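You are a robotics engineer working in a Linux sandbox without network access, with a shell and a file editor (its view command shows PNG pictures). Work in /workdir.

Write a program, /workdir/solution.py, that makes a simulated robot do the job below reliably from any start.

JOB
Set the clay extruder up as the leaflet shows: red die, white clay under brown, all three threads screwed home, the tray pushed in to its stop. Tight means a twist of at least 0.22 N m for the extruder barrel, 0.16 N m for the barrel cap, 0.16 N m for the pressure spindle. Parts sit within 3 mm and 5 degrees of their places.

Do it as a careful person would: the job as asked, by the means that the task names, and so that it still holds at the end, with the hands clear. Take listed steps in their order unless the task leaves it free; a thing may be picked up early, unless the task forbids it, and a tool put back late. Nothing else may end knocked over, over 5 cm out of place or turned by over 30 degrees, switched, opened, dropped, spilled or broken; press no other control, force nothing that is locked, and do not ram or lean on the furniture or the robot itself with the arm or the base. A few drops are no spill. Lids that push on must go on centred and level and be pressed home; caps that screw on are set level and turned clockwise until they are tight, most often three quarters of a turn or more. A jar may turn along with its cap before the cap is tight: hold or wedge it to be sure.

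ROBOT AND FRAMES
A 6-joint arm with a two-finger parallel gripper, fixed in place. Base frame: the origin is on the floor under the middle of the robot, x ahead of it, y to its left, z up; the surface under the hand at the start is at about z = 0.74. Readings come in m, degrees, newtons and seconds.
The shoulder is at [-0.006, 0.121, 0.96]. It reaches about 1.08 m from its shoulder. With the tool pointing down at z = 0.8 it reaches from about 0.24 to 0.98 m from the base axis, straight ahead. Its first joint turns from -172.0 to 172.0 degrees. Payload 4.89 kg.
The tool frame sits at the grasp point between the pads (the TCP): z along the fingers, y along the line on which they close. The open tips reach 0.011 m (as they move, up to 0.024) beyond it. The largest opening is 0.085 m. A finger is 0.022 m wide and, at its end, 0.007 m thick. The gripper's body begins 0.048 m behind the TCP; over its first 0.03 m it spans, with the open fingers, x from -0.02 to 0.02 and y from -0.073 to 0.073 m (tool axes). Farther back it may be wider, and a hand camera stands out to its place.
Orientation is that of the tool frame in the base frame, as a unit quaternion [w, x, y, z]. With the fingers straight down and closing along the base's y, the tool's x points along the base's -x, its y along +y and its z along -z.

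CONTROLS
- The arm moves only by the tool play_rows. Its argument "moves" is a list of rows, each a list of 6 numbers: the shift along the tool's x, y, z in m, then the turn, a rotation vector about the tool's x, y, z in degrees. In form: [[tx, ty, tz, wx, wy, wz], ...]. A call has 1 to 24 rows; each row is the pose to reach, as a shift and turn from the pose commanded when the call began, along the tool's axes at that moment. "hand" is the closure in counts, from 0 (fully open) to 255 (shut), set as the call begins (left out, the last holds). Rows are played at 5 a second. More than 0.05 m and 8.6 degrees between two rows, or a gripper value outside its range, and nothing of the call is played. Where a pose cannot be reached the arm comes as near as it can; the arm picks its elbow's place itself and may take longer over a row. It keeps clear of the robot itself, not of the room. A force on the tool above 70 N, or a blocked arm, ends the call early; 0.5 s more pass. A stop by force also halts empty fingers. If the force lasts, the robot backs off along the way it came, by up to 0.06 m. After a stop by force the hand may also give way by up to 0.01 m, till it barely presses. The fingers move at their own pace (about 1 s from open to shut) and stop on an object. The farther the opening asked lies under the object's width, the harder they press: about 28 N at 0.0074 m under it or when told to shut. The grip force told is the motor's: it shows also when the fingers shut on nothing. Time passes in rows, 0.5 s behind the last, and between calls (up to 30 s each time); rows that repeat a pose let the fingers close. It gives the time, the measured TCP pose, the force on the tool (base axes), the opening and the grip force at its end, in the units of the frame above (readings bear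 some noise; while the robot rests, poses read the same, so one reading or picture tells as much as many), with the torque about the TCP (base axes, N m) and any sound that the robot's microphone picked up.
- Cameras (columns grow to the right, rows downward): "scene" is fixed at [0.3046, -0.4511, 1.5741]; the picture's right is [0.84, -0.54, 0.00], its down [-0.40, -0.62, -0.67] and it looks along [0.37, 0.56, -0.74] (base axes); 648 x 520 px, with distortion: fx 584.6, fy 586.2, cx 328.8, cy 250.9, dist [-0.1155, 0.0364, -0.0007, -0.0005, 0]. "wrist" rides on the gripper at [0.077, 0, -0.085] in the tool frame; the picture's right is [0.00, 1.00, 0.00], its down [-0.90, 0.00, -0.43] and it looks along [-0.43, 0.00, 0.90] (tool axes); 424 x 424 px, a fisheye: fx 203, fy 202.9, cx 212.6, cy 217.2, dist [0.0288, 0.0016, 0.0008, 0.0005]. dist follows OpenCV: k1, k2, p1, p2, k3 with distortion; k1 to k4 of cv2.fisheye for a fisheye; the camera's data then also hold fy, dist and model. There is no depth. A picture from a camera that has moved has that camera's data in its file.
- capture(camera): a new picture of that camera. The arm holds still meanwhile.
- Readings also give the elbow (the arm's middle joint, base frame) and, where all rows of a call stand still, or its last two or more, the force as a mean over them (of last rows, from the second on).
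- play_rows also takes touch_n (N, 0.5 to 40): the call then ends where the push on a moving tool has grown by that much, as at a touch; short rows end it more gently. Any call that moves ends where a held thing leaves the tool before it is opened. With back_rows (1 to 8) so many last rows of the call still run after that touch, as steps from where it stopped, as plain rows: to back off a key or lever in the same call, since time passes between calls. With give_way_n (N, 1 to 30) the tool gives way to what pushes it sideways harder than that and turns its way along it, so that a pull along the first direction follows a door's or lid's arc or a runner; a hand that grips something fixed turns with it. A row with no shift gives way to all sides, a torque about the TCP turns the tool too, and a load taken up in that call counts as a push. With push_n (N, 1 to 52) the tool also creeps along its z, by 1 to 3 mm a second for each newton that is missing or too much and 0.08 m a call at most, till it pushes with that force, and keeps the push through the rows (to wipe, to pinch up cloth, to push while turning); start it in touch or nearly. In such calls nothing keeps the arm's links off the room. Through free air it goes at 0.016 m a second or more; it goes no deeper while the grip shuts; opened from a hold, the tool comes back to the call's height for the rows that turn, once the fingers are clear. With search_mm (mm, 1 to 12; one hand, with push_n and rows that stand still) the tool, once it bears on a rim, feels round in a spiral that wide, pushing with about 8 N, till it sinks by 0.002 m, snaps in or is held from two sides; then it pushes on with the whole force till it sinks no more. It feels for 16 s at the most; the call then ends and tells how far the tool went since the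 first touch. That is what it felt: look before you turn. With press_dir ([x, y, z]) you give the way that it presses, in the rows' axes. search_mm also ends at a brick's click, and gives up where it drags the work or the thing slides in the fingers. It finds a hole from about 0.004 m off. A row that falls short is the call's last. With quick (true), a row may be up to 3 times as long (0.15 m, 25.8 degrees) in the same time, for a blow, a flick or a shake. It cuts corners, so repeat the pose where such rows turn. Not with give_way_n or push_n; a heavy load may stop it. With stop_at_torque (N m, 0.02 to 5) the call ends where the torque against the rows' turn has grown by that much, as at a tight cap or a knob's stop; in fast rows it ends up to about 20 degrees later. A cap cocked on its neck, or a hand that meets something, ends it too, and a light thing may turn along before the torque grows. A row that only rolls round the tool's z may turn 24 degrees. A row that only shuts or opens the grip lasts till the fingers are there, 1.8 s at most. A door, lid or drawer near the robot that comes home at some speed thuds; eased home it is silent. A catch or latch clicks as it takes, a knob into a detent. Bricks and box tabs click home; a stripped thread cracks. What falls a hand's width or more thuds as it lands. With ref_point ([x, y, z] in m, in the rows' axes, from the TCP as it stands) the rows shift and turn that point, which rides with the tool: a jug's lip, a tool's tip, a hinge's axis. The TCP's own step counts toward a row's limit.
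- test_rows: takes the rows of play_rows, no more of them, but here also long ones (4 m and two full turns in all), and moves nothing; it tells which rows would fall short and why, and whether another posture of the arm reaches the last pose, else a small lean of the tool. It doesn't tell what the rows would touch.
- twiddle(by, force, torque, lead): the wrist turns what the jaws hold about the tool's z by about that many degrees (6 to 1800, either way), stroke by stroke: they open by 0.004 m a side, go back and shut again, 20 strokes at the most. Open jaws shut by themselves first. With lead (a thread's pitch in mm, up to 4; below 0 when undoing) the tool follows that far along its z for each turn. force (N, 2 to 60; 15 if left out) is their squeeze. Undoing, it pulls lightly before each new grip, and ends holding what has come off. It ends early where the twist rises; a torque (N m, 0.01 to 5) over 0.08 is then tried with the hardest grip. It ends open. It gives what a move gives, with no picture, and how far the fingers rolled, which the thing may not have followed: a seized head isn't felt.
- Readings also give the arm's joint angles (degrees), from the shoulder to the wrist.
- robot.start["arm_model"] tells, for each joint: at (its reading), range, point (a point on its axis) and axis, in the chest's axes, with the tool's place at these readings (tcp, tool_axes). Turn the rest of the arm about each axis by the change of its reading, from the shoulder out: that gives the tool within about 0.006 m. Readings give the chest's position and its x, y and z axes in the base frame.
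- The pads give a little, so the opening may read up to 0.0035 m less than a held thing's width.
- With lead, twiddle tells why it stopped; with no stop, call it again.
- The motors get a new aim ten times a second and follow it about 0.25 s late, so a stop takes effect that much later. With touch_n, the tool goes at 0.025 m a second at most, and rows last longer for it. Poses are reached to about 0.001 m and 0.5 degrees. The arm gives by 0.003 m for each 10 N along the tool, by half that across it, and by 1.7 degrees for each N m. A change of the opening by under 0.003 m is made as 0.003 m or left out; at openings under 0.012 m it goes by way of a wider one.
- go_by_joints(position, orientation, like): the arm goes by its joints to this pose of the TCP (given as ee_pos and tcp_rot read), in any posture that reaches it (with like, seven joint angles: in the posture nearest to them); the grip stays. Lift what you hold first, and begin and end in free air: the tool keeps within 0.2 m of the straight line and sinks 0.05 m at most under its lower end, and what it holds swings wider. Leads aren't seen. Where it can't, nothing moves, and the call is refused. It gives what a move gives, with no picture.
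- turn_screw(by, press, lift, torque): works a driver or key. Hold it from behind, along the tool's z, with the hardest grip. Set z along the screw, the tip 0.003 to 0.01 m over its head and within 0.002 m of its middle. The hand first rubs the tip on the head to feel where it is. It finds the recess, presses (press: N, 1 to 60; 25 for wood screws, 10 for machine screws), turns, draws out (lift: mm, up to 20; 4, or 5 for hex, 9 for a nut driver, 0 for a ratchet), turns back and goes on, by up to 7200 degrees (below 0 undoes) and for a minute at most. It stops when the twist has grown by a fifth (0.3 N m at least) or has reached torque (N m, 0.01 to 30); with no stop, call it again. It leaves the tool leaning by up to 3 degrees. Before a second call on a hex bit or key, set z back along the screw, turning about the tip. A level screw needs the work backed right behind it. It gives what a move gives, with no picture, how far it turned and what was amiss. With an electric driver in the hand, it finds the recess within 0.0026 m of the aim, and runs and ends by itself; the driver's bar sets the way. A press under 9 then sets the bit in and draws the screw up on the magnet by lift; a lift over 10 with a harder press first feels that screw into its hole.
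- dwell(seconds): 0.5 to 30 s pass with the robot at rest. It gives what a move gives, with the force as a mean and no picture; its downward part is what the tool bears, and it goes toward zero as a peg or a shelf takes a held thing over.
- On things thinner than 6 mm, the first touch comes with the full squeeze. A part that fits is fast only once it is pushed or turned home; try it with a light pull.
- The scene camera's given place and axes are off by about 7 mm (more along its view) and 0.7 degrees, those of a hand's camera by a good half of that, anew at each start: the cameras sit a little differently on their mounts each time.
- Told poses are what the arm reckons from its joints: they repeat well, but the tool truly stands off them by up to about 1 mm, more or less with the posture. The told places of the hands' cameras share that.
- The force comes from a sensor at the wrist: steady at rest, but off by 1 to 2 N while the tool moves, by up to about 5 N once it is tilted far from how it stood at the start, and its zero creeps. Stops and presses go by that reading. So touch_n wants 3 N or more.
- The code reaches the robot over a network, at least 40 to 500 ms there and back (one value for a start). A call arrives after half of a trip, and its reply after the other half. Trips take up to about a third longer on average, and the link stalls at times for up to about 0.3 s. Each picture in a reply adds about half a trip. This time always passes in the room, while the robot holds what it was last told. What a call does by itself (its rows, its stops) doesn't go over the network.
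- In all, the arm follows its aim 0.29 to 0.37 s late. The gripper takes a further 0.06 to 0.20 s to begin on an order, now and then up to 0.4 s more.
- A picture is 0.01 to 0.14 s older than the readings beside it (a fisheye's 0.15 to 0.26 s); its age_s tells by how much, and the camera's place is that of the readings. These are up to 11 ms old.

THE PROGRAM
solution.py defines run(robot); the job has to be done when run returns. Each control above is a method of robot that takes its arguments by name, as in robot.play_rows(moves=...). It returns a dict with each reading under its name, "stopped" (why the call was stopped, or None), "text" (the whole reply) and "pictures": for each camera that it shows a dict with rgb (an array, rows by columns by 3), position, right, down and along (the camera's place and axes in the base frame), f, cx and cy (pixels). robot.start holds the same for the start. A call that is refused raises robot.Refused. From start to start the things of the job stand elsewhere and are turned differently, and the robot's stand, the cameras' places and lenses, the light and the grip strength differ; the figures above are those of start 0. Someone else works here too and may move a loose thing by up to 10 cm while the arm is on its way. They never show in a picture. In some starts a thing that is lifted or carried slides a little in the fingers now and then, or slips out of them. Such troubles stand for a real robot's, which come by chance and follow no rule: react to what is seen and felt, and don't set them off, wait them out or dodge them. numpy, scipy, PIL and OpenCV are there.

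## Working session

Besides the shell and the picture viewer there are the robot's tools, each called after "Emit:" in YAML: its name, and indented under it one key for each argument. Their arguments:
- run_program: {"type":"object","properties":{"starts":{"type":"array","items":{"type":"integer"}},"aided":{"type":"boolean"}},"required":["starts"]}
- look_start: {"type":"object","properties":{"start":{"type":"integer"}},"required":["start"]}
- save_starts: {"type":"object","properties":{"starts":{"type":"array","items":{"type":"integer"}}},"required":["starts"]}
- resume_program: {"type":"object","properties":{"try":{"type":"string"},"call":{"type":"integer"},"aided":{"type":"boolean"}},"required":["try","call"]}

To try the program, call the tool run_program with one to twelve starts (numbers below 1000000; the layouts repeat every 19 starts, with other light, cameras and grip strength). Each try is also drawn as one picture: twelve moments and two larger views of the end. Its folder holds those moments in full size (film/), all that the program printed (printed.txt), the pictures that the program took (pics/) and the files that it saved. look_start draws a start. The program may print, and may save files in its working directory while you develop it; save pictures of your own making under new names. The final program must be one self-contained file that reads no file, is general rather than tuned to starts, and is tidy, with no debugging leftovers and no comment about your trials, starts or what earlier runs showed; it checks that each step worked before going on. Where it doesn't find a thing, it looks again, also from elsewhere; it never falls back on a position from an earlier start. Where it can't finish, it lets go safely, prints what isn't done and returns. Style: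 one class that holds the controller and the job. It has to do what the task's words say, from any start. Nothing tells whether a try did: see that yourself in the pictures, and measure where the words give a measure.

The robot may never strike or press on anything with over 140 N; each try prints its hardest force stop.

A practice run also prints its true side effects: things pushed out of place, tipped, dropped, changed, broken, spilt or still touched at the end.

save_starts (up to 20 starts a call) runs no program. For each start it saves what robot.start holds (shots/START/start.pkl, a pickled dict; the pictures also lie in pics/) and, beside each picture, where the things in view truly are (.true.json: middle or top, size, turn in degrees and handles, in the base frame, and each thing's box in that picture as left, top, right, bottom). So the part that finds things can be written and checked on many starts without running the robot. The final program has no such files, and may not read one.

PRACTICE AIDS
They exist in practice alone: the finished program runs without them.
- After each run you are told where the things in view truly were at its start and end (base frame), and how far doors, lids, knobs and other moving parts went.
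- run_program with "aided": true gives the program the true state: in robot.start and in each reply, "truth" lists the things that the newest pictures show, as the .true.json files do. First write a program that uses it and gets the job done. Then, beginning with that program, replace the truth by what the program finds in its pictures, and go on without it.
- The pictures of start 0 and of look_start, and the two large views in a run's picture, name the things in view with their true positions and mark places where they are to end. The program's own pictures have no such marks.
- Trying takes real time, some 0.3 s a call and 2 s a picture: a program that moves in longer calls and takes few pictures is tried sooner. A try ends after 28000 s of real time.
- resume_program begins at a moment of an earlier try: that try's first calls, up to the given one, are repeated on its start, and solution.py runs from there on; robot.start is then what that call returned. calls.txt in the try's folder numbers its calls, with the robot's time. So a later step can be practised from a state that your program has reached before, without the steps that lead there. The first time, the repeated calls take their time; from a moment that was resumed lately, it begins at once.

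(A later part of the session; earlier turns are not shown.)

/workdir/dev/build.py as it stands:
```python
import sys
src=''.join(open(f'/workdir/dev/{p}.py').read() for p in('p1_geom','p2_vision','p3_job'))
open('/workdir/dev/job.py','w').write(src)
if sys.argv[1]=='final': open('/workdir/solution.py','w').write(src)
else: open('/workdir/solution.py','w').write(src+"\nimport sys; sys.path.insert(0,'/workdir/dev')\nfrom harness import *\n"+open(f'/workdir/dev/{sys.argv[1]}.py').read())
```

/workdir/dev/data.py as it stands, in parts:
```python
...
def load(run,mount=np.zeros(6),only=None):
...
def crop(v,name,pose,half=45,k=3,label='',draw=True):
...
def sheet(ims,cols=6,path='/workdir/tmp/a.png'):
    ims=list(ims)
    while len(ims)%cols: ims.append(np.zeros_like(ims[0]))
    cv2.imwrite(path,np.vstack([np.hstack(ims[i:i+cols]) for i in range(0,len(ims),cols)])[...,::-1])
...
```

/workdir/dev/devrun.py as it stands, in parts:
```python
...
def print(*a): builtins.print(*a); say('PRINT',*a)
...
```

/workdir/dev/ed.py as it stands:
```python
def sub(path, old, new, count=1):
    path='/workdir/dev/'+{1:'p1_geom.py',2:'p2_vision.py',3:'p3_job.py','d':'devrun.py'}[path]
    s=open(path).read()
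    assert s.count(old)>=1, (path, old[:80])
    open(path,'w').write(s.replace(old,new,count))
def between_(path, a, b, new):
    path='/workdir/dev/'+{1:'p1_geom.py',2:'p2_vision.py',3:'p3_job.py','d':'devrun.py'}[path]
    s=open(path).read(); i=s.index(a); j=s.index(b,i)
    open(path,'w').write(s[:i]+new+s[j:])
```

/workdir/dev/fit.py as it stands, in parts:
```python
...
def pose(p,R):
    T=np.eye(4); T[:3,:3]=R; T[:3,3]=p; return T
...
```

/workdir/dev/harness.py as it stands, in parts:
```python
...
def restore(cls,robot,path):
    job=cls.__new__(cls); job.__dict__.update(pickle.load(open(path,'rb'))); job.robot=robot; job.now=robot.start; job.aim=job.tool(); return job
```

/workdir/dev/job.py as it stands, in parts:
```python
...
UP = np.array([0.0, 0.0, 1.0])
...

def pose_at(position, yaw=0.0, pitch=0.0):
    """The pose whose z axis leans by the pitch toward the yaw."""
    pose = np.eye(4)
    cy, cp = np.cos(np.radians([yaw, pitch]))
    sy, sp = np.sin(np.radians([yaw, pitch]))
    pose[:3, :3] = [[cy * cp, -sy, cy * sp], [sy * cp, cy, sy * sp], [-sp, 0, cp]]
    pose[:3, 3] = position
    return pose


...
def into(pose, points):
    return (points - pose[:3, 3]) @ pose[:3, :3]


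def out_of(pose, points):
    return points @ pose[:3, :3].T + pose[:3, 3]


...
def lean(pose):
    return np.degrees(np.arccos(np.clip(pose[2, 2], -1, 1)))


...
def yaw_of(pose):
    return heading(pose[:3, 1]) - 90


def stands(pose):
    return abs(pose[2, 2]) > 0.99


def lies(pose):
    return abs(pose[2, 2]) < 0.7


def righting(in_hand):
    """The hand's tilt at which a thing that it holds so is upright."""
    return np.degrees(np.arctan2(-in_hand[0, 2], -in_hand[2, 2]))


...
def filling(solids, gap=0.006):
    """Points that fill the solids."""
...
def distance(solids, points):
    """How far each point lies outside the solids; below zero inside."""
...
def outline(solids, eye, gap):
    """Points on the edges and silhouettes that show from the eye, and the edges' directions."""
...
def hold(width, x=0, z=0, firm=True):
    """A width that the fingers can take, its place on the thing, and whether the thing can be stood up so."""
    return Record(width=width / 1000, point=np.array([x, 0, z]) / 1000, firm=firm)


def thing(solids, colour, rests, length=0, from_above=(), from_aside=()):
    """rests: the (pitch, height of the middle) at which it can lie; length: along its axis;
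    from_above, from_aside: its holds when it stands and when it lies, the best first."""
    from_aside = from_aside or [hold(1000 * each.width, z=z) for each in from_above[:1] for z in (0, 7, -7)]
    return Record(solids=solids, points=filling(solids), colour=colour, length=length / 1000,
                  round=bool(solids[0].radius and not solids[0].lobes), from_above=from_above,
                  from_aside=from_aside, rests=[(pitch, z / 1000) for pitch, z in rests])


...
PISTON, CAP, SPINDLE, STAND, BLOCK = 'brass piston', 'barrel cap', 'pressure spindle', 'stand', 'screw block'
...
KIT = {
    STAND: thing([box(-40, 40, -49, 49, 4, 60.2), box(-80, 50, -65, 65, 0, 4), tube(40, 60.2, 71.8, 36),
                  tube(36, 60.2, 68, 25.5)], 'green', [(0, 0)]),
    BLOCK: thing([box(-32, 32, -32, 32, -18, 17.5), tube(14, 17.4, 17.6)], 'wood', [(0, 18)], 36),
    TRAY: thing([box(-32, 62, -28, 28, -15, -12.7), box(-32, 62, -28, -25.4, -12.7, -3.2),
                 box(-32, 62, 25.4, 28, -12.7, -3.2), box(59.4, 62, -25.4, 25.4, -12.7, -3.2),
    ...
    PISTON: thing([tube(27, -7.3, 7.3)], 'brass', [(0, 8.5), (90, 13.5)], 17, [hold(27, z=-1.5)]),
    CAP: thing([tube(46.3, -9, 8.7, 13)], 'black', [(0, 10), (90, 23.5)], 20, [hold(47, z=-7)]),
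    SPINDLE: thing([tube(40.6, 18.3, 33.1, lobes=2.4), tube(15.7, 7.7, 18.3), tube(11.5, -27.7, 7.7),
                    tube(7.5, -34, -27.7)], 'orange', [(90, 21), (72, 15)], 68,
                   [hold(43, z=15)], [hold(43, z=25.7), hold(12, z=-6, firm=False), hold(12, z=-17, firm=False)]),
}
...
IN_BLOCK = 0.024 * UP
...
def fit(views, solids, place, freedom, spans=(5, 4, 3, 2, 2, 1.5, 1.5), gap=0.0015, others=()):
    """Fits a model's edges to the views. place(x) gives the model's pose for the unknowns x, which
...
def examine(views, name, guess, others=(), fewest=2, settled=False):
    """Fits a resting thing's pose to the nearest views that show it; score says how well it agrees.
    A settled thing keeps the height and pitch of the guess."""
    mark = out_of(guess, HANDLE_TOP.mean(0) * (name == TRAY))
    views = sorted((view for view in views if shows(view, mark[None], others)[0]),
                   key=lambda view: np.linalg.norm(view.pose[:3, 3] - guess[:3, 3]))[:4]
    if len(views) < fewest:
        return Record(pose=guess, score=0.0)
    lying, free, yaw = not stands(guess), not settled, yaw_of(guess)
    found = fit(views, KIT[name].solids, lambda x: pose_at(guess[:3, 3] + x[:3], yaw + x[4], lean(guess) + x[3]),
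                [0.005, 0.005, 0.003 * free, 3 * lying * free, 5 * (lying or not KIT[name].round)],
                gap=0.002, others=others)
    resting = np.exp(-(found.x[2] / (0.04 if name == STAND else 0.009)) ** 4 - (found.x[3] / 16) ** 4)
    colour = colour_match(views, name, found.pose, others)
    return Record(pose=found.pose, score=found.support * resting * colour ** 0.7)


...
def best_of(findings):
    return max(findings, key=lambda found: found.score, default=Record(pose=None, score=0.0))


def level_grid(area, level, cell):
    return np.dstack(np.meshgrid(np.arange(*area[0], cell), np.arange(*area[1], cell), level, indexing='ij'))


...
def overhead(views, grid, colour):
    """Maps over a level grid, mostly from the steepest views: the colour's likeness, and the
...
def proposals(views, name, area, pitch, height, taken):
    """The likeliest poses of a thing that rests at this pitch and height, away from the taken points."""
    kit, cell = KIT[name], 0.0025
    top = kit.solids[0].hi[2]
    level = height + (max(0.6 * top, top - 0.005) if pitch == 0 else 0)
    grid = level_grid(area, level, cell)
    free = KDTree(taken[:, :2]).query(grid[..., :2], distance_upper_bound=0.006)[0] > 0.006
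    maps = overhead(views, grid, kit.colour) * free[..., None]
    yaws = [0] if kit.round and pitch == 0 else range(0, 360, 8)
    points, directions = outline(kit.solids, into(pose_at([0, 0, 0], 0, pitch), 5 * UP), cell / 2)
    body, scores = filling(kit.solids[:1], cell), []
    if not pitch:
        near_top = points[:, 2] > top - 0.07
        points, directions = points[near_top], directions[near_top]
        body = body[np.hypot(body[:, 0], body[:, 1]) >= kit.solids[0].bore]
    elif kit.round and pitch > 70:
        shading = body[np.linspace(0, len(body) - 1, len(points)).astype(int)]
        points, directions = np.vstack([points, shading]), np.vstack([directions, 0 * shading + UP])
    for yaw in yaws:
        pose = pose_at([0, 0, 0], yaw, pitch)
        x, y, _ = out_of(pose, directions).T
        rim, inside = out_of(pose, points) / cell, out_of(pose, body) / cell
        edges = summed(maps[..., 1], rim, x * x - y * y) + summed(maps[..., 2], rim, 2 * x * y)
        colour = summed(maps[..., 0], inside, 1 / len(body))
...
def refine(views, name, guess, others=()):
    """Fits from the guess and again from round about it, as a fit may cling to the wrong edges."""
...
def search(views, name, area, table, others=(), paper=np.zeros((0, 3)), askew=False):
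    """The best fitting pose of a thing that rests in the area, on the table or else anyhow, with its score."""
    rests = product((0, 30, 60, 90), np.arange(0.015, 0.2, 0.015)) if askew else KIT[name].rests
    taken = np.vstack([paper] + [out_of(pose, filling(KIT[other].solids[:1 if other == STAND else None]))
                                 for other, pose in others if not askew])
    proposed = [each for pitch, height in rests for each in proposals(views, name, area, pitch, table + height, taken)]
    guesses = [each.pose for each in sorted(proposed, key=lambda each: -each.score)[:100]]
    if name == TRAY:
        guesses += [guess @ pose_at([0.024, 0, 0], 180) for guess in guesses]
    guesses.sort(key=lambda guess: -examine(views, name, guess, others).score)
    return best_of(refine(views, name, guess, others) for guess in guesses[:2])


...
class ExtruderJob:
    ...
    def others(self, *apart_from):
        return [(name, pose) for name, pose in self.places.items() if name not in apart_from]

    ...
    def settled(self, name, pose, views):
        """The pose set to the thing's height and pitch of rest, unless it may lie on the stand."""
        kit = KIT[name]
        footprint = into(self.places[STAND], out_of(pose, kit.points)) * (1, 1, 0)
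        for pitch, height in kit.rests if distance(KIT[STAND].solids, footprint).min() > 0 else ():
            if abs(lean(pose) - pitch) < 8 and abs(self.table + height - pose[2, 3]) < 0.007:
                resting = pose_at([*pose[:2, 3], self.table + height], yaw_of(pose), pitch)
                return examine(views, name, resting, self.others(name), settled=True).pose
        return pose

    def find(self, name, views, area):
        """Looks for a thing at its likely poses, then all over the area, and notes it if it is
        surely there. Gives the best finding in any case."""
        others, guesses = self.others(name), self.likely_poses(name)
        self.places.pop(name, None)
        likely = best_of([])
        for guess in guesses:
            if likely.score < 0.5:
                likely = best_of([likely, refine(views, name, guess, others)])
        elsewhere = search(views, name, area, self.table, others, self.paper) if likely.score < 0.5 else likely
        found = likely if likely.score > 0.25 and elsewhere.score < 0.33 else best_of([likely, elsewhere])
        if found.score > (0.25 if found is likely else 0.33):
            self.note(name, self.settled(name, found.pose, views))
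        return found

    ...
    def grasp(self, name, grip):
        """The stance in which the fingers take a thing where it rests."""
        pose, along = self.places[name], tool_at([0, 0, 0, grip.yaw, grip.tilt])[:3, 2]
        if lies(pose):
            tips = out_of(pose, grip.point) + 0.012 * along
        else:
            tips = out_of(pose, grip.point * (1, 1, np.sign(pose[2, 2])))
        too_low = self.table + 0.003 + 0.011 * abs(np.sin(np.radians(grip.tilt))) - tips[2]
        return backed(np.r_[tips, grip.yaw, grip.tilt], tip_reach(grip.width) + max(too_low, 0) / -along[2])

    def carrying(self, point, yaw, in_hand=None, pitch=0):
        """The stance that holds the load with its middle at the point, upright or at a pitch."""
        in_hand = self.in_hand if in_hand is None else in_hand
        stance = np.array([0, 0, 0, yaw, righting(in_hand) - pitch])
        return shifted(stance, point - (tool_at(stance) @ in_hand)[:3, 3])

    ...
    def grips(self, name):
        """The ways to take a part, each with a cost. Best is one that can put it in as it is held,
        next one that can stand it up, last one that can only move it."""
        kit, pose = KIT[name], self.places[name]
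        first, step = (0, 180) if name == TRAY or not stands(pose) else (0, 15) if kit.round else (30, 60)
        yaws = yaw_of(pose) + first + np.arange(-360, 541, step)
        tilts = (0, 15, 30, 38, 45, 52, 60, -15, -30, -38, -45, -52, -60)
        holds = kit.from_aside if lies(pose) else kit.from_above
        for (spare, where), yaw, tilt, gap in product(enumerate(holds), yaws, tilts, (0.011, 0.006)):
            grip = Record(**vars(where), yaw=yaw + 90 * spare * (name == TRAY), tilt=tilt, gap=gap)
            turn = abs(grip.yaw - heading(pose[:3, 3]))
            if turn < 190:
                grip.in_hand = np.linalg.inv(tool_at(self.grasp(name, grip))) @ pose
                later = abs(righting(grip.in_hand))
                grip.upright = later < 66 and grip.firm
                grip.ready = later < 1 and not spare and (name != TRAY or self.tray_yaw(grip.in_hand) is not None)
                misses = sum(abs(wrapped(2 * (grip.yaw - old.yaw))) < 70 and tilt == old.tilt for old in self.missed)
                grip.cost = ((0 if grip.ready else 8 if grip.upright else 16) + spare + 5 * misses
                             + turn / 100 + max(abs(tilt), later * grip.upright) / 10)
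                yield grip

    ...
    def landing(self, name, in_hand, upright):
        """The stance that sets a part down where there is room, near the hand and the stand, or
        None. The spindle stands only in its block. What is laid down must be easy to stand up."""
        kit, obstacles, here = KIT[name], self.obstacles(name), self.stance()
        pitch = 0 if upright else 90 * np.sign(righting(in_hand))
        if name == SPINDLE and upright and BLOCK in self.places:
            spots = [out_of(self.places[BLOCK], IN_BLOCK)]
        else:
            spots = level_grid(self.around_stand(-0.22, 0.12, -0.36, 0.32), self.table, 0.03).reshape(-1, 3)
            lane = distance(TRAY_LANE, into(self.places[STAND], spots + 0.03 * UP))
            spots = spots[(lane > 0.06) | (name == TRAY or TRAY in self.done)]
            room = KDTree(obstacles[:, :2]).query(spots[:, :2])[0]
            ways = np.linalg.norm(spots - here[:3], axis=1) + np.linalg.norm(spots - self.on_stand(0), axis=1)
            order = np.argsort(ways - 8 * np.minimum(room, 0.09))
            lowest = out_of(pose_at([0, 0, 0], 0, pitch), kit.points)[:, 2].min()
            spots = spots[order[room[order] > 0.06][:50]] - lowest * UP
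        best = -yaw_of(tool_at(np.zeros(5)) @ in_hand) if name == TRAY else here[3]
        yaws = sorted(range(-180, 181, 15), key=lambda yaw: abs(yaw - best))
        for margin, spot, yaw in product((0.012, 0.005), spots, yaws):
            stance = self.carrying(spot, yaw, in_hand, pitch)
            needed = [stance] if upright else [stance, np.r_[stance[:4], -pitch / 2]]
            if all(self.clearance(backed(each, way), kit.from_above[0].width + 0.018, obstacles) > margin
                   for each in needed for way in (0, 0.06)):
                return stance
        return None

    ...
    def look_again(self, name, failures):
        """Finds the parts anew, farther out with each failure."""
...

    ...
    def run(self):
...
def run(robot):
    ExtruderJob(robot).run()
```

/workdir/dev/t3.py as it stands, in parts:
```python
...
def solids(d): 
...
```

View /workdir/runs/042_start129/film.png

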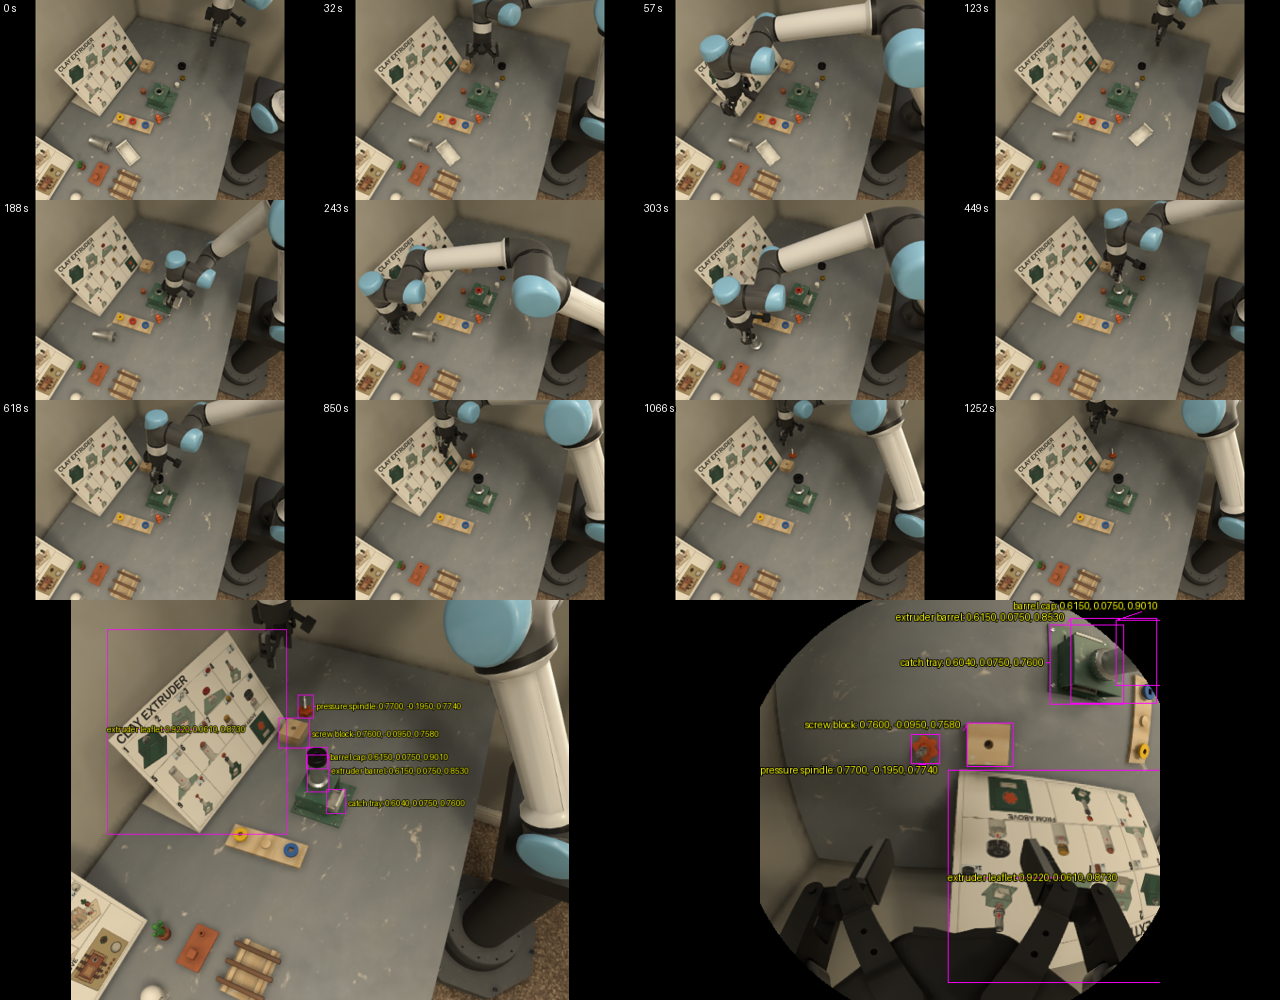

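```bash
cd /workdir/dev; python3 - <<'E'
from ed import *
sub(1,'''def thing(solids, colour, rests, length=0, from_above=(), from_aside=()):
    """rests: the (pitch, height of the middle) at which it can lie; length: along its axis;
    from_above, from_aside: its holds when it stands and when it lies, the best first."""
''','''def thing(solids, colour, rests, length=0, from_above=(), from_aside=(), upturned=()):
    """rests: the (pitch, height of the middle) at which it can lie; length: along its axis;
    from_above, from_aside, upturned: its holds when it stands, lies or is upside down, the best first."""
''')
sub(1,"from_aside=from_aside, rests=","from_aside=from_aside, upturned=upturned, rests=")
sub(1,"20, [hold(47, z=-7)]),","20, [hold(47, z=-7)],\n               upturned=[hold(47, z=7)]),")
sub(1,"""'orange', [(90, 21), (72, 15)], 68,
                   [hold(43, z=15)], [hold(43, z=25.7), hold(12, z=-6, firm=False), hold(12, z=-17, firm=False)]),""",
"""'orange', [(90, 21), (72, 15), (180, 34)], 68,
                   [hold(43, z=15)], [hold(43, z=25.7), hold(12, z=-6, firm=False), hold(12, z=-17, firm=False)],
                   [hold(43, z=31)]),""")
between_(2,"    kit, cell = KIT[name], 0.0025\n    top =","    elif kit.round and pitch > 70:","""    kit, cell, tipped = KIT[name], 0.0025, pose_at([0, 0, 0], 0, pitch)
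    body, scores = filling(kit.solids[:1], cell), []
    top = out_of(tipped, body)[:, 2].max()
    grid = level_grid(area, height + stands(tipped) * max(0.6 * top, top - 0.005), cell)
    free = KDTree(taken[:, :2]).query(grid[..., :2], distance_upper_bound=0.006)[0] > 0.006
    maps = overhead(views, grid, kit.colour) * free[..., None]
    yaws = [0] if kit.round and stands(tipped) else range(0, 360, 8)
    points, directions = outline(kit.solids, into(tipped, 5 * UP), cell / 2)
    if stands(tipped):
        near_top = out_of(tipped, points)[:, 2] > top - 0.07
        points, directions = points[near_top], directions[near_top]
        body = body[np.hypot(body[:, 0], body[:, 1]) >= kit.solids[0].bore]
""")
sub(2,"""    rests = product((0, 30, 60, 90), np.arange(0.015, 0.2, 0.015)) if askew else KIT[name].rests
""","""    rests = KIT[name].rests
    if askew:
        rests = product(range(0, max(max(rests)[0], 90) + 1, 30), np.arange(0.015, 0.2, 0.015))
""")
sub(3,"""        if lies(pose):
            tips = out_of(pose, grip.point) + 0.012 * along
        else:
            tips = out_of(pose, grip.point * (1, 1, np.sign(pose[2, 2])))
""","""        tips = out_of(pose, grip.point) + 0.012 * along * lies(pose)
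""")
sub(3,"holds = kit.from_aside if lies(pose) else kit.from_above","holds = kit.from_aside if lies(pose) else kit.from_above if pose[2, 2] > 0 else kit.upturned")
E
cd ..; cat > dev/resume.txt <<'E'
j=restore(ExtruderJob,r,'/workdir/runs/042_start129/state_pressurespi.pkl'); j.places.pop(SPINDLE,None); j.held=None; j.missed=[]; j.look_again(SPINDLE,1); j.run()
E
python3 dev/build.py e5; awk 'length>120' dev/job.py; grep -n -A12 'def restore' dev/explib.py dev/harness.py | cut -c1-200; grep -m2 -n '== state pressurespi' runs/042_start129/log.txt; sed -n 236,240p runs/042_start129/calls.txt
```

```text
dev/harness.py:26:def restore(cls,robot,path):
dev/harness.py-27-    job=cls.__new__(cls); job.__dict__.update(pickle.load(open(path,'rb'))); job.robot=robot; job.now=robot.start; job.aim=job.tool(); return job
306:== state pressurespi after call 208
373:== state pressurespi after call 256
236 676.6 s play_rows
237 678.9 s play_rows
238 680.5 s play_rows
239 681.8 s play_rows
240 683.6 s play_rows
```

Emit:
resume_program:
  try: "042_start129"
  call: 240
  aided: true

```text
start 129: the program ran to its end; ended at 1213 s after 183 calls; force stops 0; side effects: extruder screw is still touched; picture: runs/043_start129/film.png
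truly, at the start (base frame, m): star die middle [0.676, 0.249, 0.762], turned -86.0 degrees; white clay roll middle [0.558, -0.03, 0.754], turned -41.0 degrees; brown clay roll middle [0.707, 0.071, 0.754], turned 98.0 degrees; brass piston middle [0.546, -0.093, 0.748], turned -69.0 degrees; catch tray middle [0.63, 0.391, 0.755], turned 63.0 degrees; extruder barrel middle [0.76, 0.403, 0.762], turned 1.0 degrees; barrel cap middle [0.578, -0.176, 0.75], turned 105.0 degrees; pressure spindle middle [0.553, 0.177, 0.761], turned -48.0 degrees; screw block middle [0.76, -0.095, 0.758], turned -90.0 degrees
truly, at the end (base frame, m): catch tray middle [0.604, 0.075, 0.76], turned -90.0 degrees; extruder barrel middle [0.615, 0.075, 0.853], turned -8.0 degrees; barrel cap middle [0.615, 0.075, 0.901], turned -111.0 degrees; pressure spindle middle [0.765, -0.089, 1.045], turned -105.0 degrees; screw block middle [0.76, -0.095, 0.758], turned -90.0 degrees; extruder leaflet middle [0.922, 0.061, 0.873], turned -95.0 degrees
Trouble with the pressure spindle: the pressure spindle does not keep its place
Trouble with the pressure spindle: the pressure spindle does not keep its place
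Trouble with the pressure spindle: the pressure spindle does not keep its place
Trouble with the pressure spindle: the pressure spindle does not go in
Trouble with the pressure spindle: no room to put the pressure spindle down
Trouble with the pressure spindle: no room to put the pressure spindle down
Trouble with the pressure spindle: no room to put the pressure spindle down
Trouble with the pressure spindle: no room to put the pressure spindle down
Trouble with the pressure spindle: no room to put the pressure spindle down
Not done: pressure spindle, last check
```

```bash
cd /workdir; d=runs/043_start129; grep -v -E ' capture|^[0-9]+ play [0-9]+  t|hand.: (0|60)\}|screw block' $d/log.txt | cut -c1-150 | awk 'NR<16 || NR>52' | head -64
```

```text
-- survey 0.0 stand [0.6149 0.0758 0.7394] 0.03 mount [ 0.0027 -0.0012 -0.0007 -0.1671  0.1285  0.0847] support 0
  find pressure spindle True [0.01, 0.0, 0.01, 0.0, 0.49, 0.48] [ 154.1 -270.7   34. ] -265 180 err [-0.8  0.1 -0.6] ang 0
===== pressure spindle
== state pressurespi after call 13
-- take pressure spindle
  grip pressure spindle [ 0.  0. 31.] width 0.043 firm 1 yaw 4.65 tilt 30 gap 0.011 upright 0 ready 0 cost 19.2
  find pressure spindle True [0.51] [ 153.6 -270.7   34. ] -263 180 err [-1.3  0.1 -0.6] ang 0
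  still 0.61
20 play 3 {'touch_n': 6} t 746.2 [0.7544, -0.1963, 0.767] j6 -35.5 F [0.8, -0.9, 0.0] [0.15, 0.11, 0.03] w 0.0651 0.0
21 play 2 {'hand': 171} t 748.0 [0.7544, -0.1962, 0.7671] j6 -35.5 F [0.9, -0.7, 0.3] [0.17, 0.14, 0.02] w 0.0429 22.3 mean force: [0.78, -0.94, 0.34]
-- set down pressure spindle False
24 play 22 {'touch_n': 4} t 757.4 [0.6306, -0.1091, 0.7777] j6 -33.4 F [0.8, 1.4, 1.1] [-0.13, -0.06, 0.08] w 0.0429 21.9 stopped in row 15: the force
25 play 2 {'hand': 78} t 759.0 [0.6306, -0.1091, 0.7777] j6 -33.4 F [0.6, 1.5, 0.9] [-0.13, -0.05, 0.08] w 0.0591 0.1 mean force: [0.44, 1.21, 0.98]
-- take pressure spindle
  grip pressure spindle [ 0.   0.  25.7] width 0.043 firm 1 yaw 45.2 tilt 45 gap 0.011 upright 1 ready 0 cost 13
  grip pressure spindle [ 0.   0.  25.7] width 0.043 firm 1 yaw 46.7 tilt 45 gap 0.011 upright 1 ready 0 cost 13.1
  find pressure spindle True [0.36, 0.0, 0.0, 0.0, 0.0, 0.37, 0.28] [  20.2 -179.8   21. ] -136 90 err [ 0.2 -0.  -2.6] ang 89
  still 0.18
  grip pressure spindle [ 0.   0.  25.7] width 0.043 firm 1 yaw 43.8 tilt 45 gap 0.011 upright 1 ready 0 cost 13
  find pressure spindle True [0.37, 0.0, 0.0, 0.0, 0.0, 0.37, 0.3] [  20.4 -179.7   21. ] -136 90 err [ 0.4  0.  -2.6] ang 89
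  still 0.18
  grip pressure spindle [ 0.   0.  25.7] width 0.043 firm 1 yaw 43.8 tilt 45 gap 0.011 upright 1 ready 0 cost 13
  find pressure spindle True [0.35, 0.0, 0.0, 0.0, 0.0, 0.38, 0.27] [  19.5 -181.6   21. ] -134 90 err [-0.6 -1.9 -2.6] ang 91
  still 0.2
  grip pressure spindle [ 0.   0.  25.7] width 0.043 firm 1 yaw 46.1 tilt 45 gap 0.011 upright 1 ready 0 cost 13.1
  find pressure spindle True [0.33, 0.0, 0.0, 0.0, 0.0, 0.3, 0.28] [  19.4 -181.8   21. ] -134 90 err [-0.6 -2.1 -2.6] ang 91
  still 0.17
PRINT Trouble with the pressure spindle: the pressure spindle does not keep its place
137 play 2 {'hand': 12} t 1045.8 [0.5875, -0.1553, 0.8025] j6 -98.8 F [1.1, -1.1, 0.7] [0.14, 0.2, 0.12] w 0.0813 0.1 mean force: [0.9, -1.37, 0.76]
-- survey 0.12 stand [0.6149 0.0758 0.7394] 0.03 mount [ 0.0027 -0.0012 -0.0007 -0.1671  0.1285  0.0847] support 0.2
  find pressure spindle True [0.4, 0.0, 0.0, 0.0, 0.0, 0.4, 0.33] [  19.5 -183.8   21. ] -143 90 err [-0.5 -4.  -2.6] ang 82
===== pressure spindle
== state pressurespi after call 159
-- take pressure spindle
  grip pressure spindle [ 0.   0.  25.7] width 0.043 firm 1 yaw 43.8 tilt 45 gap 0.011 upright 1 ready 0 cost 13
  find pressure spindle True [0.34, 0.0, 0.0, 0.0, 0.0, 0.34, 0.31] [  17.9 -182.3   15.4] -134 81 err [-2.1 -2.5 -8.2] ang 91
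  still 0.21
170 play 3 {'touch_n': 6} t 1142.0 [0.6103, -0.1293, 0.7655] j6 -92.8 F [0.6, -1.3, 0.7] [0.13, 0.13, 0.11] w 0.0651 0.1
171 play 2 {'hand': 171} t 1143.8 [0.6102, -0.1293, 0.7655] j6 -92.8 F [0.1, -1.1, 0.8] [0.12, 0.12, 0.08] w 0.0429 22.1 mean force: [0.52, -1.42, 0.8
-- set down pressure spindle True
  load pressure spindle 0.0 0.1 at [ 145.3 -169.9   91.3] err [-1.7 -8.1  1.7] ang 9
175 play 24 {'touch_n': 4} t 1153.4 [0.7621, -0.0889, 0.8452] j6 -79.5 F [0.4, 0.3, 0.3] [-0.09, 0.0, -0.03] w 0.0429 21.6 stopped in row 12: the forc
176 play 4 {'push_n': 8, 'search_mm': 5, 'press_dir': [-0.5904221720140983, -0.002030125541441822, 0.8070920253505416]} t 1170.8 [0.7643, -0.0943, 0.8
  load pressure spindle 0.0 0.09 at [ 148.  -175.6   67. ] err [ -3.  -11.7  -1.7] ang 24
PRINT Trouble with the pressure spindle: the pressure spindle does not go in
-- set down pressure spindle False
PRINT Trouble with the pressure spindle: no room to put the pressure spindle down
-- set down pressure spindle False
PRINT Trouble with the pressure spindle: no room to put the pressure spindle down
-- set down pressure spindle False
PRINT Trouble with the pressure spindle: no room to put the pressure spindle down
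-- set down pressure spindle False
PRINT Trouble with the pressure spindle: no room to put the pressure spindle down
-- set down pressure spindle False
PRINT Trouble with the pressure spindle: no room to put the pressure spindle down
-- set down pressure spindle False
PRINT Not done: pressure spindle, last check
```

```bash
cd /workdir; export OMP_NUM_THREADS=1; cat > dev/t38.py <<'E'
from data import *
V,T=load('043_start129',np.array([0.0027,-0.0012,-0.0007,-0.1671,0.1285,0.0847]),range(26,60))
print([v.n for v in V]); print(T['pressure spindle'])
P=pose_at([0.6149+0.0202,0.0758-0.1798,0.7394+0.021],-136,90)
vs=[v for v in V if np.linalg.norm(v.pose[:3,3]-P[:3,3])<0.2][:3]
for p in (72,81,90,99,108):
  for z in (0.018,0.024):
    o=refine(vs[-2:],SPINDLE,pose_at([*P[:2,3],0.7394+z],-136,p)); print(p,z,round(o.score,2),o.pose[:3,3],round(yaw_of(o.pose)),round(lean(o.pose)))
sheet([crop(v,SPINDLE,P,70,3,str(v.n),d) for d in (False,True) for v in vs],3)
E
python3 dev/t38.py
```

```text
[28, 30, 33, 35, 38, 40, 43, 45, 48, 50, 55, 57, 59]
{'name': 'pressure spindle', 'centre': [0.635, -0.104, 0.763], 'size': [0.045, 0.043, 0.068], 'yaw': -135.0, 'tilt': 90, 'foot_top_z': [0.74, 0.785]}
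72 0.018 0.34 [ 0.633 -0.107  0.761] -132 77
72 0.024 0.34 [ 0.633 -0.107  0.762] -132 77
81 0.018 0.36 [ 0.633 -0.107  0.76 ] -132 79
81 0.024 0.4 [ 0.635 -0.106  0.764] -133 82
90 0.018 0.37 [ 0.633 -0.105  0.753] -133 85
90 0.024 0.41 [ 0.635 -0.106  0.764] -133 84
99 0.018 0.35 [ 0.635 -0.104  0.756] -135 92
99 0.024 0.35 [ 0.635 -0.106  0.762] -135 95
108 0.018 0.25 [ 0.632 -0.107  0.756] -136 107
108 0.024 0.29 [ 0.635 -0.105  0.763] -135 104
```

View /workdir/tmp/a.png

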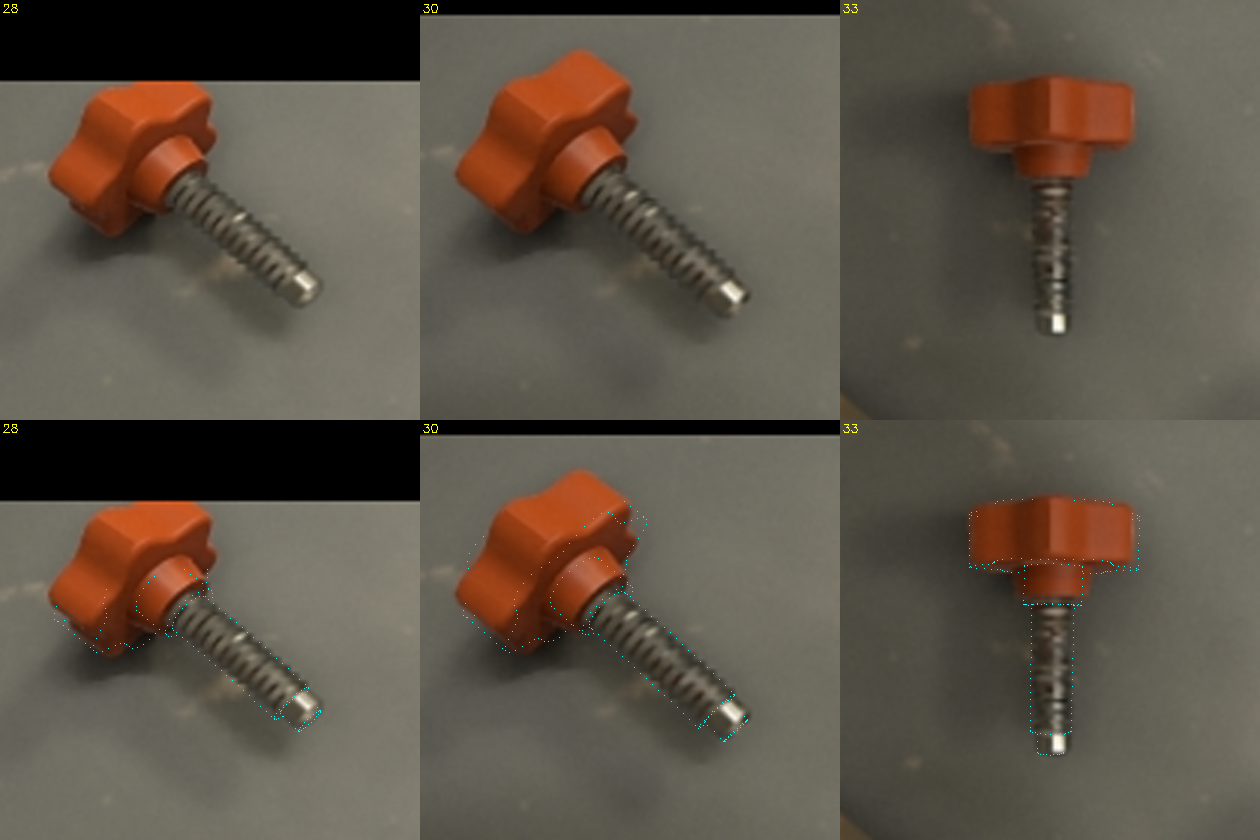

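```bash
cd /workdir/dev; python3 - <<'E'
from ed import *
sub(1,'''def pose_at(position''','''def rolled(solids):
    """The solids turned so that their lobes stand where the gaps between them were."""
    return [Record(**{**vars(solid), 'lobes': -solid.lobes}) for solid in solids]


def pose_at(position''')
sub(1,"[(90, 21), (72, 15), (180, 34)], 68,\n                   [hold","[(90, 21), (90, 23), (72, 15), (180, 34)], 68,\n                   [hold")
between_(2,"    lying, free, yaw = not stands(guess)","    resting = np.exp","""    kit, lying, free, yaw = KIT[name], not stands(guess), not settled, yaw_of(guess)
    freedom = [0.005, 0.005, 0.003 * free, 3 * lying * free, 5 * (lying or not kit.round)]
    shapes = [kit.solids, rolled(kit.solids)] if lying and name == SPINDLE else [kit.solids]
    fits = [fit(views, shape, lambda x: pose_at(guess[:3, 3] + x[:3], yaw + x[4], lean(guess) + x[3]), freedom,
                gap=0.002, others=others) for shape in shapes]
    found = max(fits, key=lambda each: each.support)
""")
between_(3,"        kit = KIT[name]\n        footprint","    def find(self","""        kit = KIT[name]
        footprint = into(self.places[STAND], out_of(pose, kit.points)) * (1, 1, 0)
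        rests = [pose_at([*pose[:2, 3], self.table + height], yaw_of(pose), pitch) for pitch, height in kit.rests
                 if abs(lean(pose) - pitch) < 8 and abs(self.table + height - pose[2, 3]) < 0.007]
        if not rests or distance(KIT[STAND].solids, footprint).min() <= 0:
            return pose
        return best_of(examine(views, name, rest, self.others(name), settled=True) for rest in rests).pose

""")
sub(3,"""        pitch = 0 if upright else 90 * np.sign(righting(in_hand))
""","""        pitches = [0] if upright else np.sign(righting(in_hand)) * np.array([90, 72])
""")
sub(3,"spots = [out_of(self.places[BLOCK], IN_BLOCK)]","spots = [out_of(self.places[BLOCK], IN_BLOCK - kit.length / 2 * UP)]")
sub(3,"""            lowest = out_of(pose_at([0, 0, 0], 0, pitch), kit.points)[:, 2].min()
            spots = spots[order[room[order] > 0.06][:50]] - lowest * UP
""","""            spots = spots[order[room[order] > 0.06][:50]]
""")
sub(3,"""        for margin, spot, yaw in product((0.012, 0.005), spots, yaws):
            stance = self.carrying(spot, yaw, in_hand, pitch)
""","""        for pitch, margin, spot, yaw in product(pitches, (0.012, 0.005), spots, yaws):
            lowest = out_of(pose_at([0, 0, 0], 0, pitch), kit.points)[:, 2].min()
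            stance = self.carrying(spot - lowest * UP, yaw, in_hand, pitch)
""")
E
cd ..; python3 dev/build.py e5; awk 'length>120' dev/job.py; OMP_NUM_THREADS=1 python3 dev/t38.py | tail -10
```

```text
72 0.018 0.45 [ 0.633 -0.107  0.757] -136 78
72 0.024 0.4 [ 0.633 -0.107  0.762] -135 76
81 0.018 0.52 [ 0.634 -0.105  0.758] -134 84
81 0.024 0.48 [ 0.634 -0.105  0.759] -134 84
90 0.018 0.49 [ 0.634 -0.105  0.758] -134 86
90 0.024 0.47 [ 0.635 -0.104  0.76 ] -135 89
99 0.018 0.41 [ 0.635 -0.104  0.759] -135 89
99 0.024 0.42 [ 0.634 -0.105  0.762] -136 94
108 0.018 0.32 [ 0.636 -0.104  0.76 ] -133 102
108 0.024 0.34 [ 0.635 -0.105  0.763] -137 100
```

Emit:
resume_program:
  try: "042_start129"
  call: 240
  aided: true

```text
start 129: the program ran to its end; ended at 1033 s after 81 calls; force stops 0; side effects: none; picture: runs/044_start129/film.png
truly, at the start (base frame, m): star die middle [0.676, 0.249, 0.762], turned -86.0 degrees; white clay roll middle [0.558, -0.03, 0.754], turned -41.0 degrees; brown clay roll middle [0.707, 0.071, 0.754], turned 98.0 degrees; brass piston middle [0.546, -0.093, 0.748], turned -69.0 degrees; catch tray middle [0.63, 0.391, 0.755], turned 63.0 degrees; extruder barrel middle [0.76, 0.403, 0.762], turned 1.0 degrees; barrel cap middle [0.578, -0.176, 0.75], turned 105.0 degrees; pressure spindle middle [0.553, 0.177, 0.761], turned -48.0 degrees; screw block middle [0.76, -0.095, 0.758], turned -90.0 degrees
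truly, at the end (base frame, m): catch tray middle [0.604, 0.075, 0.76], turned -90.0 degrees; extruder barrel middle [0.615, 0.075, 0.853], turned -16.0 degrees; barrel cap middle [0.615, 0.075, 0.901], turned -114.0 degrees; pressure spindle middle [0.615, 0.075, 0.927], turned -110.0 degrees; square die middle [0.612, 0.245, 0.762], turned -86.0 degrees; die board middle [0.676, 0.249, 0.749], turned -86.0 degrees
The extruder is set up.
```

```bash
cd /workdir; mv dev/resume.txt tmp/resume_spindle.txt; for i in 1 2 3; do cp dev/p${i}_*[a-z].py tmp/p${i}_v4.py; done; ls dev/p3_*[a-z].py; python3 dev/sum.py runs/042_* | awk '!s[$0]++' | grep -v -E 'PRINT|spindle False|held thing' | cut -c1-140; echo "dict(each=1,lag=1,bare=1,rate={TRAY:.08,DIE:.15,BARREL:.08,WHITE:.12,BROWN:.12,PISTON:.12,CAP:.12,SPINDLE:.1})" > dev/stress.txt; python3 dev/build.py e6; cat dev/st.sh
```

```text
dev/p3_job.py
## runs/042_start124 takes 13 grips 15 rolled 815 800 920 900 82
  load pressure spindle 0.0 0.25 at [ 145.8 -169.6   91.9] err [-1.   5.1  0.9] ang 2
  search touch: [-0.0005, 0.0036, -0.0278] stopped in row 4: it sank and bears again, or is held from two sid
  load pressure spindle 0.0 0.19 at [ 145.5 -166.9   42.6] err [-1.3  3.8  0.6] ang 2
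## runs/042_start125 takes 10 grips 12 rolled 815 814 920 900 82
  find barrel cap False [0.2, 0.0, 0.24, 0.2]
## runs/042_start126 takes 10 grips 11 rolled 815 820 920 900 81
  search touch: [-0.0009, -0.0011, 0.0001] stopped in row 4: it sank and bears again, or is held from two sid
## runs/042_start127 takes 10 grips 10 rolled 892 0 811 920 900 78
  search touch: [-0.0012, 0.0004, 0.0001] stopped in row 4: it sank and bears again, or is held from two side
  load pressure spindle -4.6 0.55 at [ 145.3 -170.2   87.5] err [ 0.2 -1.3 -3. ] ang 0
## runs/042_start128 takes 10 grips 11 rolled 837 811 920 900 79
  search touch: [-0.0017, -0.0006, -0.0042] stopped in row 4: it sank and bears again, or is held from two si
  load brass piston 0.0 0.54 at [ -1.3  -0.3 165.3] err [ 0.  -0.7 -0.6] ang 4
## runs/042_start129 takes 20 grips 12 rolled 923 0 790
  search touch: [-0.001, -0.0008, 0.0001] stopped in row 4: it sank and bears again, or is held from two side
  load barrel cap -4.2 0.24 at [ -0.5  -0.9 193.6] err [ 0.4 -0.1 -1.1] ang 1
## runs/042_start130 takes 11 grips 13 rolled 840 813 920 900 81
  load barrel cap -8.0 0.77 at [ -0.3  -0.5 189.5] err [-0.2 -0.1 -2.1] ang 1
## runs/042_start131 takes 10 grips 11 rolled 815 795 920 900 82
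  search touch: [-0.0012, -0.0009, 0.0001] stopped in row 4: it sank and bears again, or is held from two sid
## runs/042_start132 takes 11 grips 11 rolled 837 811 920 900 79
## runs/042_start133 takes 11 grips 12 rolled 840 788 920 900 81
  load barrel cap -2.7 0.22 at [  0.1   0.2 194.1] err [-0.6  0.2 -0.8] ang 0
  load pressure spindle 0.0 0.26 at [ 145.4 -169.8   91.6] err [ 1.5  5.1 -1.4] ang 3
  search touch: [0.0015, 0.0021, -0.0278] stopped in row 4: it sank and bears again, or is held from two side
  load pressure spindle 0.0 0.13 at [ 147.2 -167.4   41.1] err [ 1.3  4.4 -0.9] ang 4
  search touch: [0.0008, 0.0008, -0.0041] stopped in row 4: it sank and bears again, or is held from two side
## runs/042_start134 takes 10 grips 11 rolled 837 829 920 900 79
  load barrel cap -2.9 0.21 at [ -0.7  -0.1 194. ] err [-0.3  0.3  0.1] ang 0
## runs/042_start135 takes 12 grips 12 rolled 812 812 920 900 79
  find screw block True [0.48, 0.25, 0.25] [ 145.2 -178.1   18. ] -270 0 err [ 0.6 -7.8 -0.1] ang 0
  search touch: [-0.0013, -0.0004, 0.0001] stopped in row 4: it sank and bears again, or is held from two sid
#!/bin/bash
for d in "$@"; do echo "## ${d#runs/}"; grep -E "^(PRINT (forced|  truly)|Traceback|[A-Za-z]*Error|  File)" $d/log.txt | awk '!s[$0]++' | sed 's/^PRINT //' | awk '{k=$1$2$3$4$5$6$7$8$9$10$11; if(k!=p)print; p=k}'; done
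```

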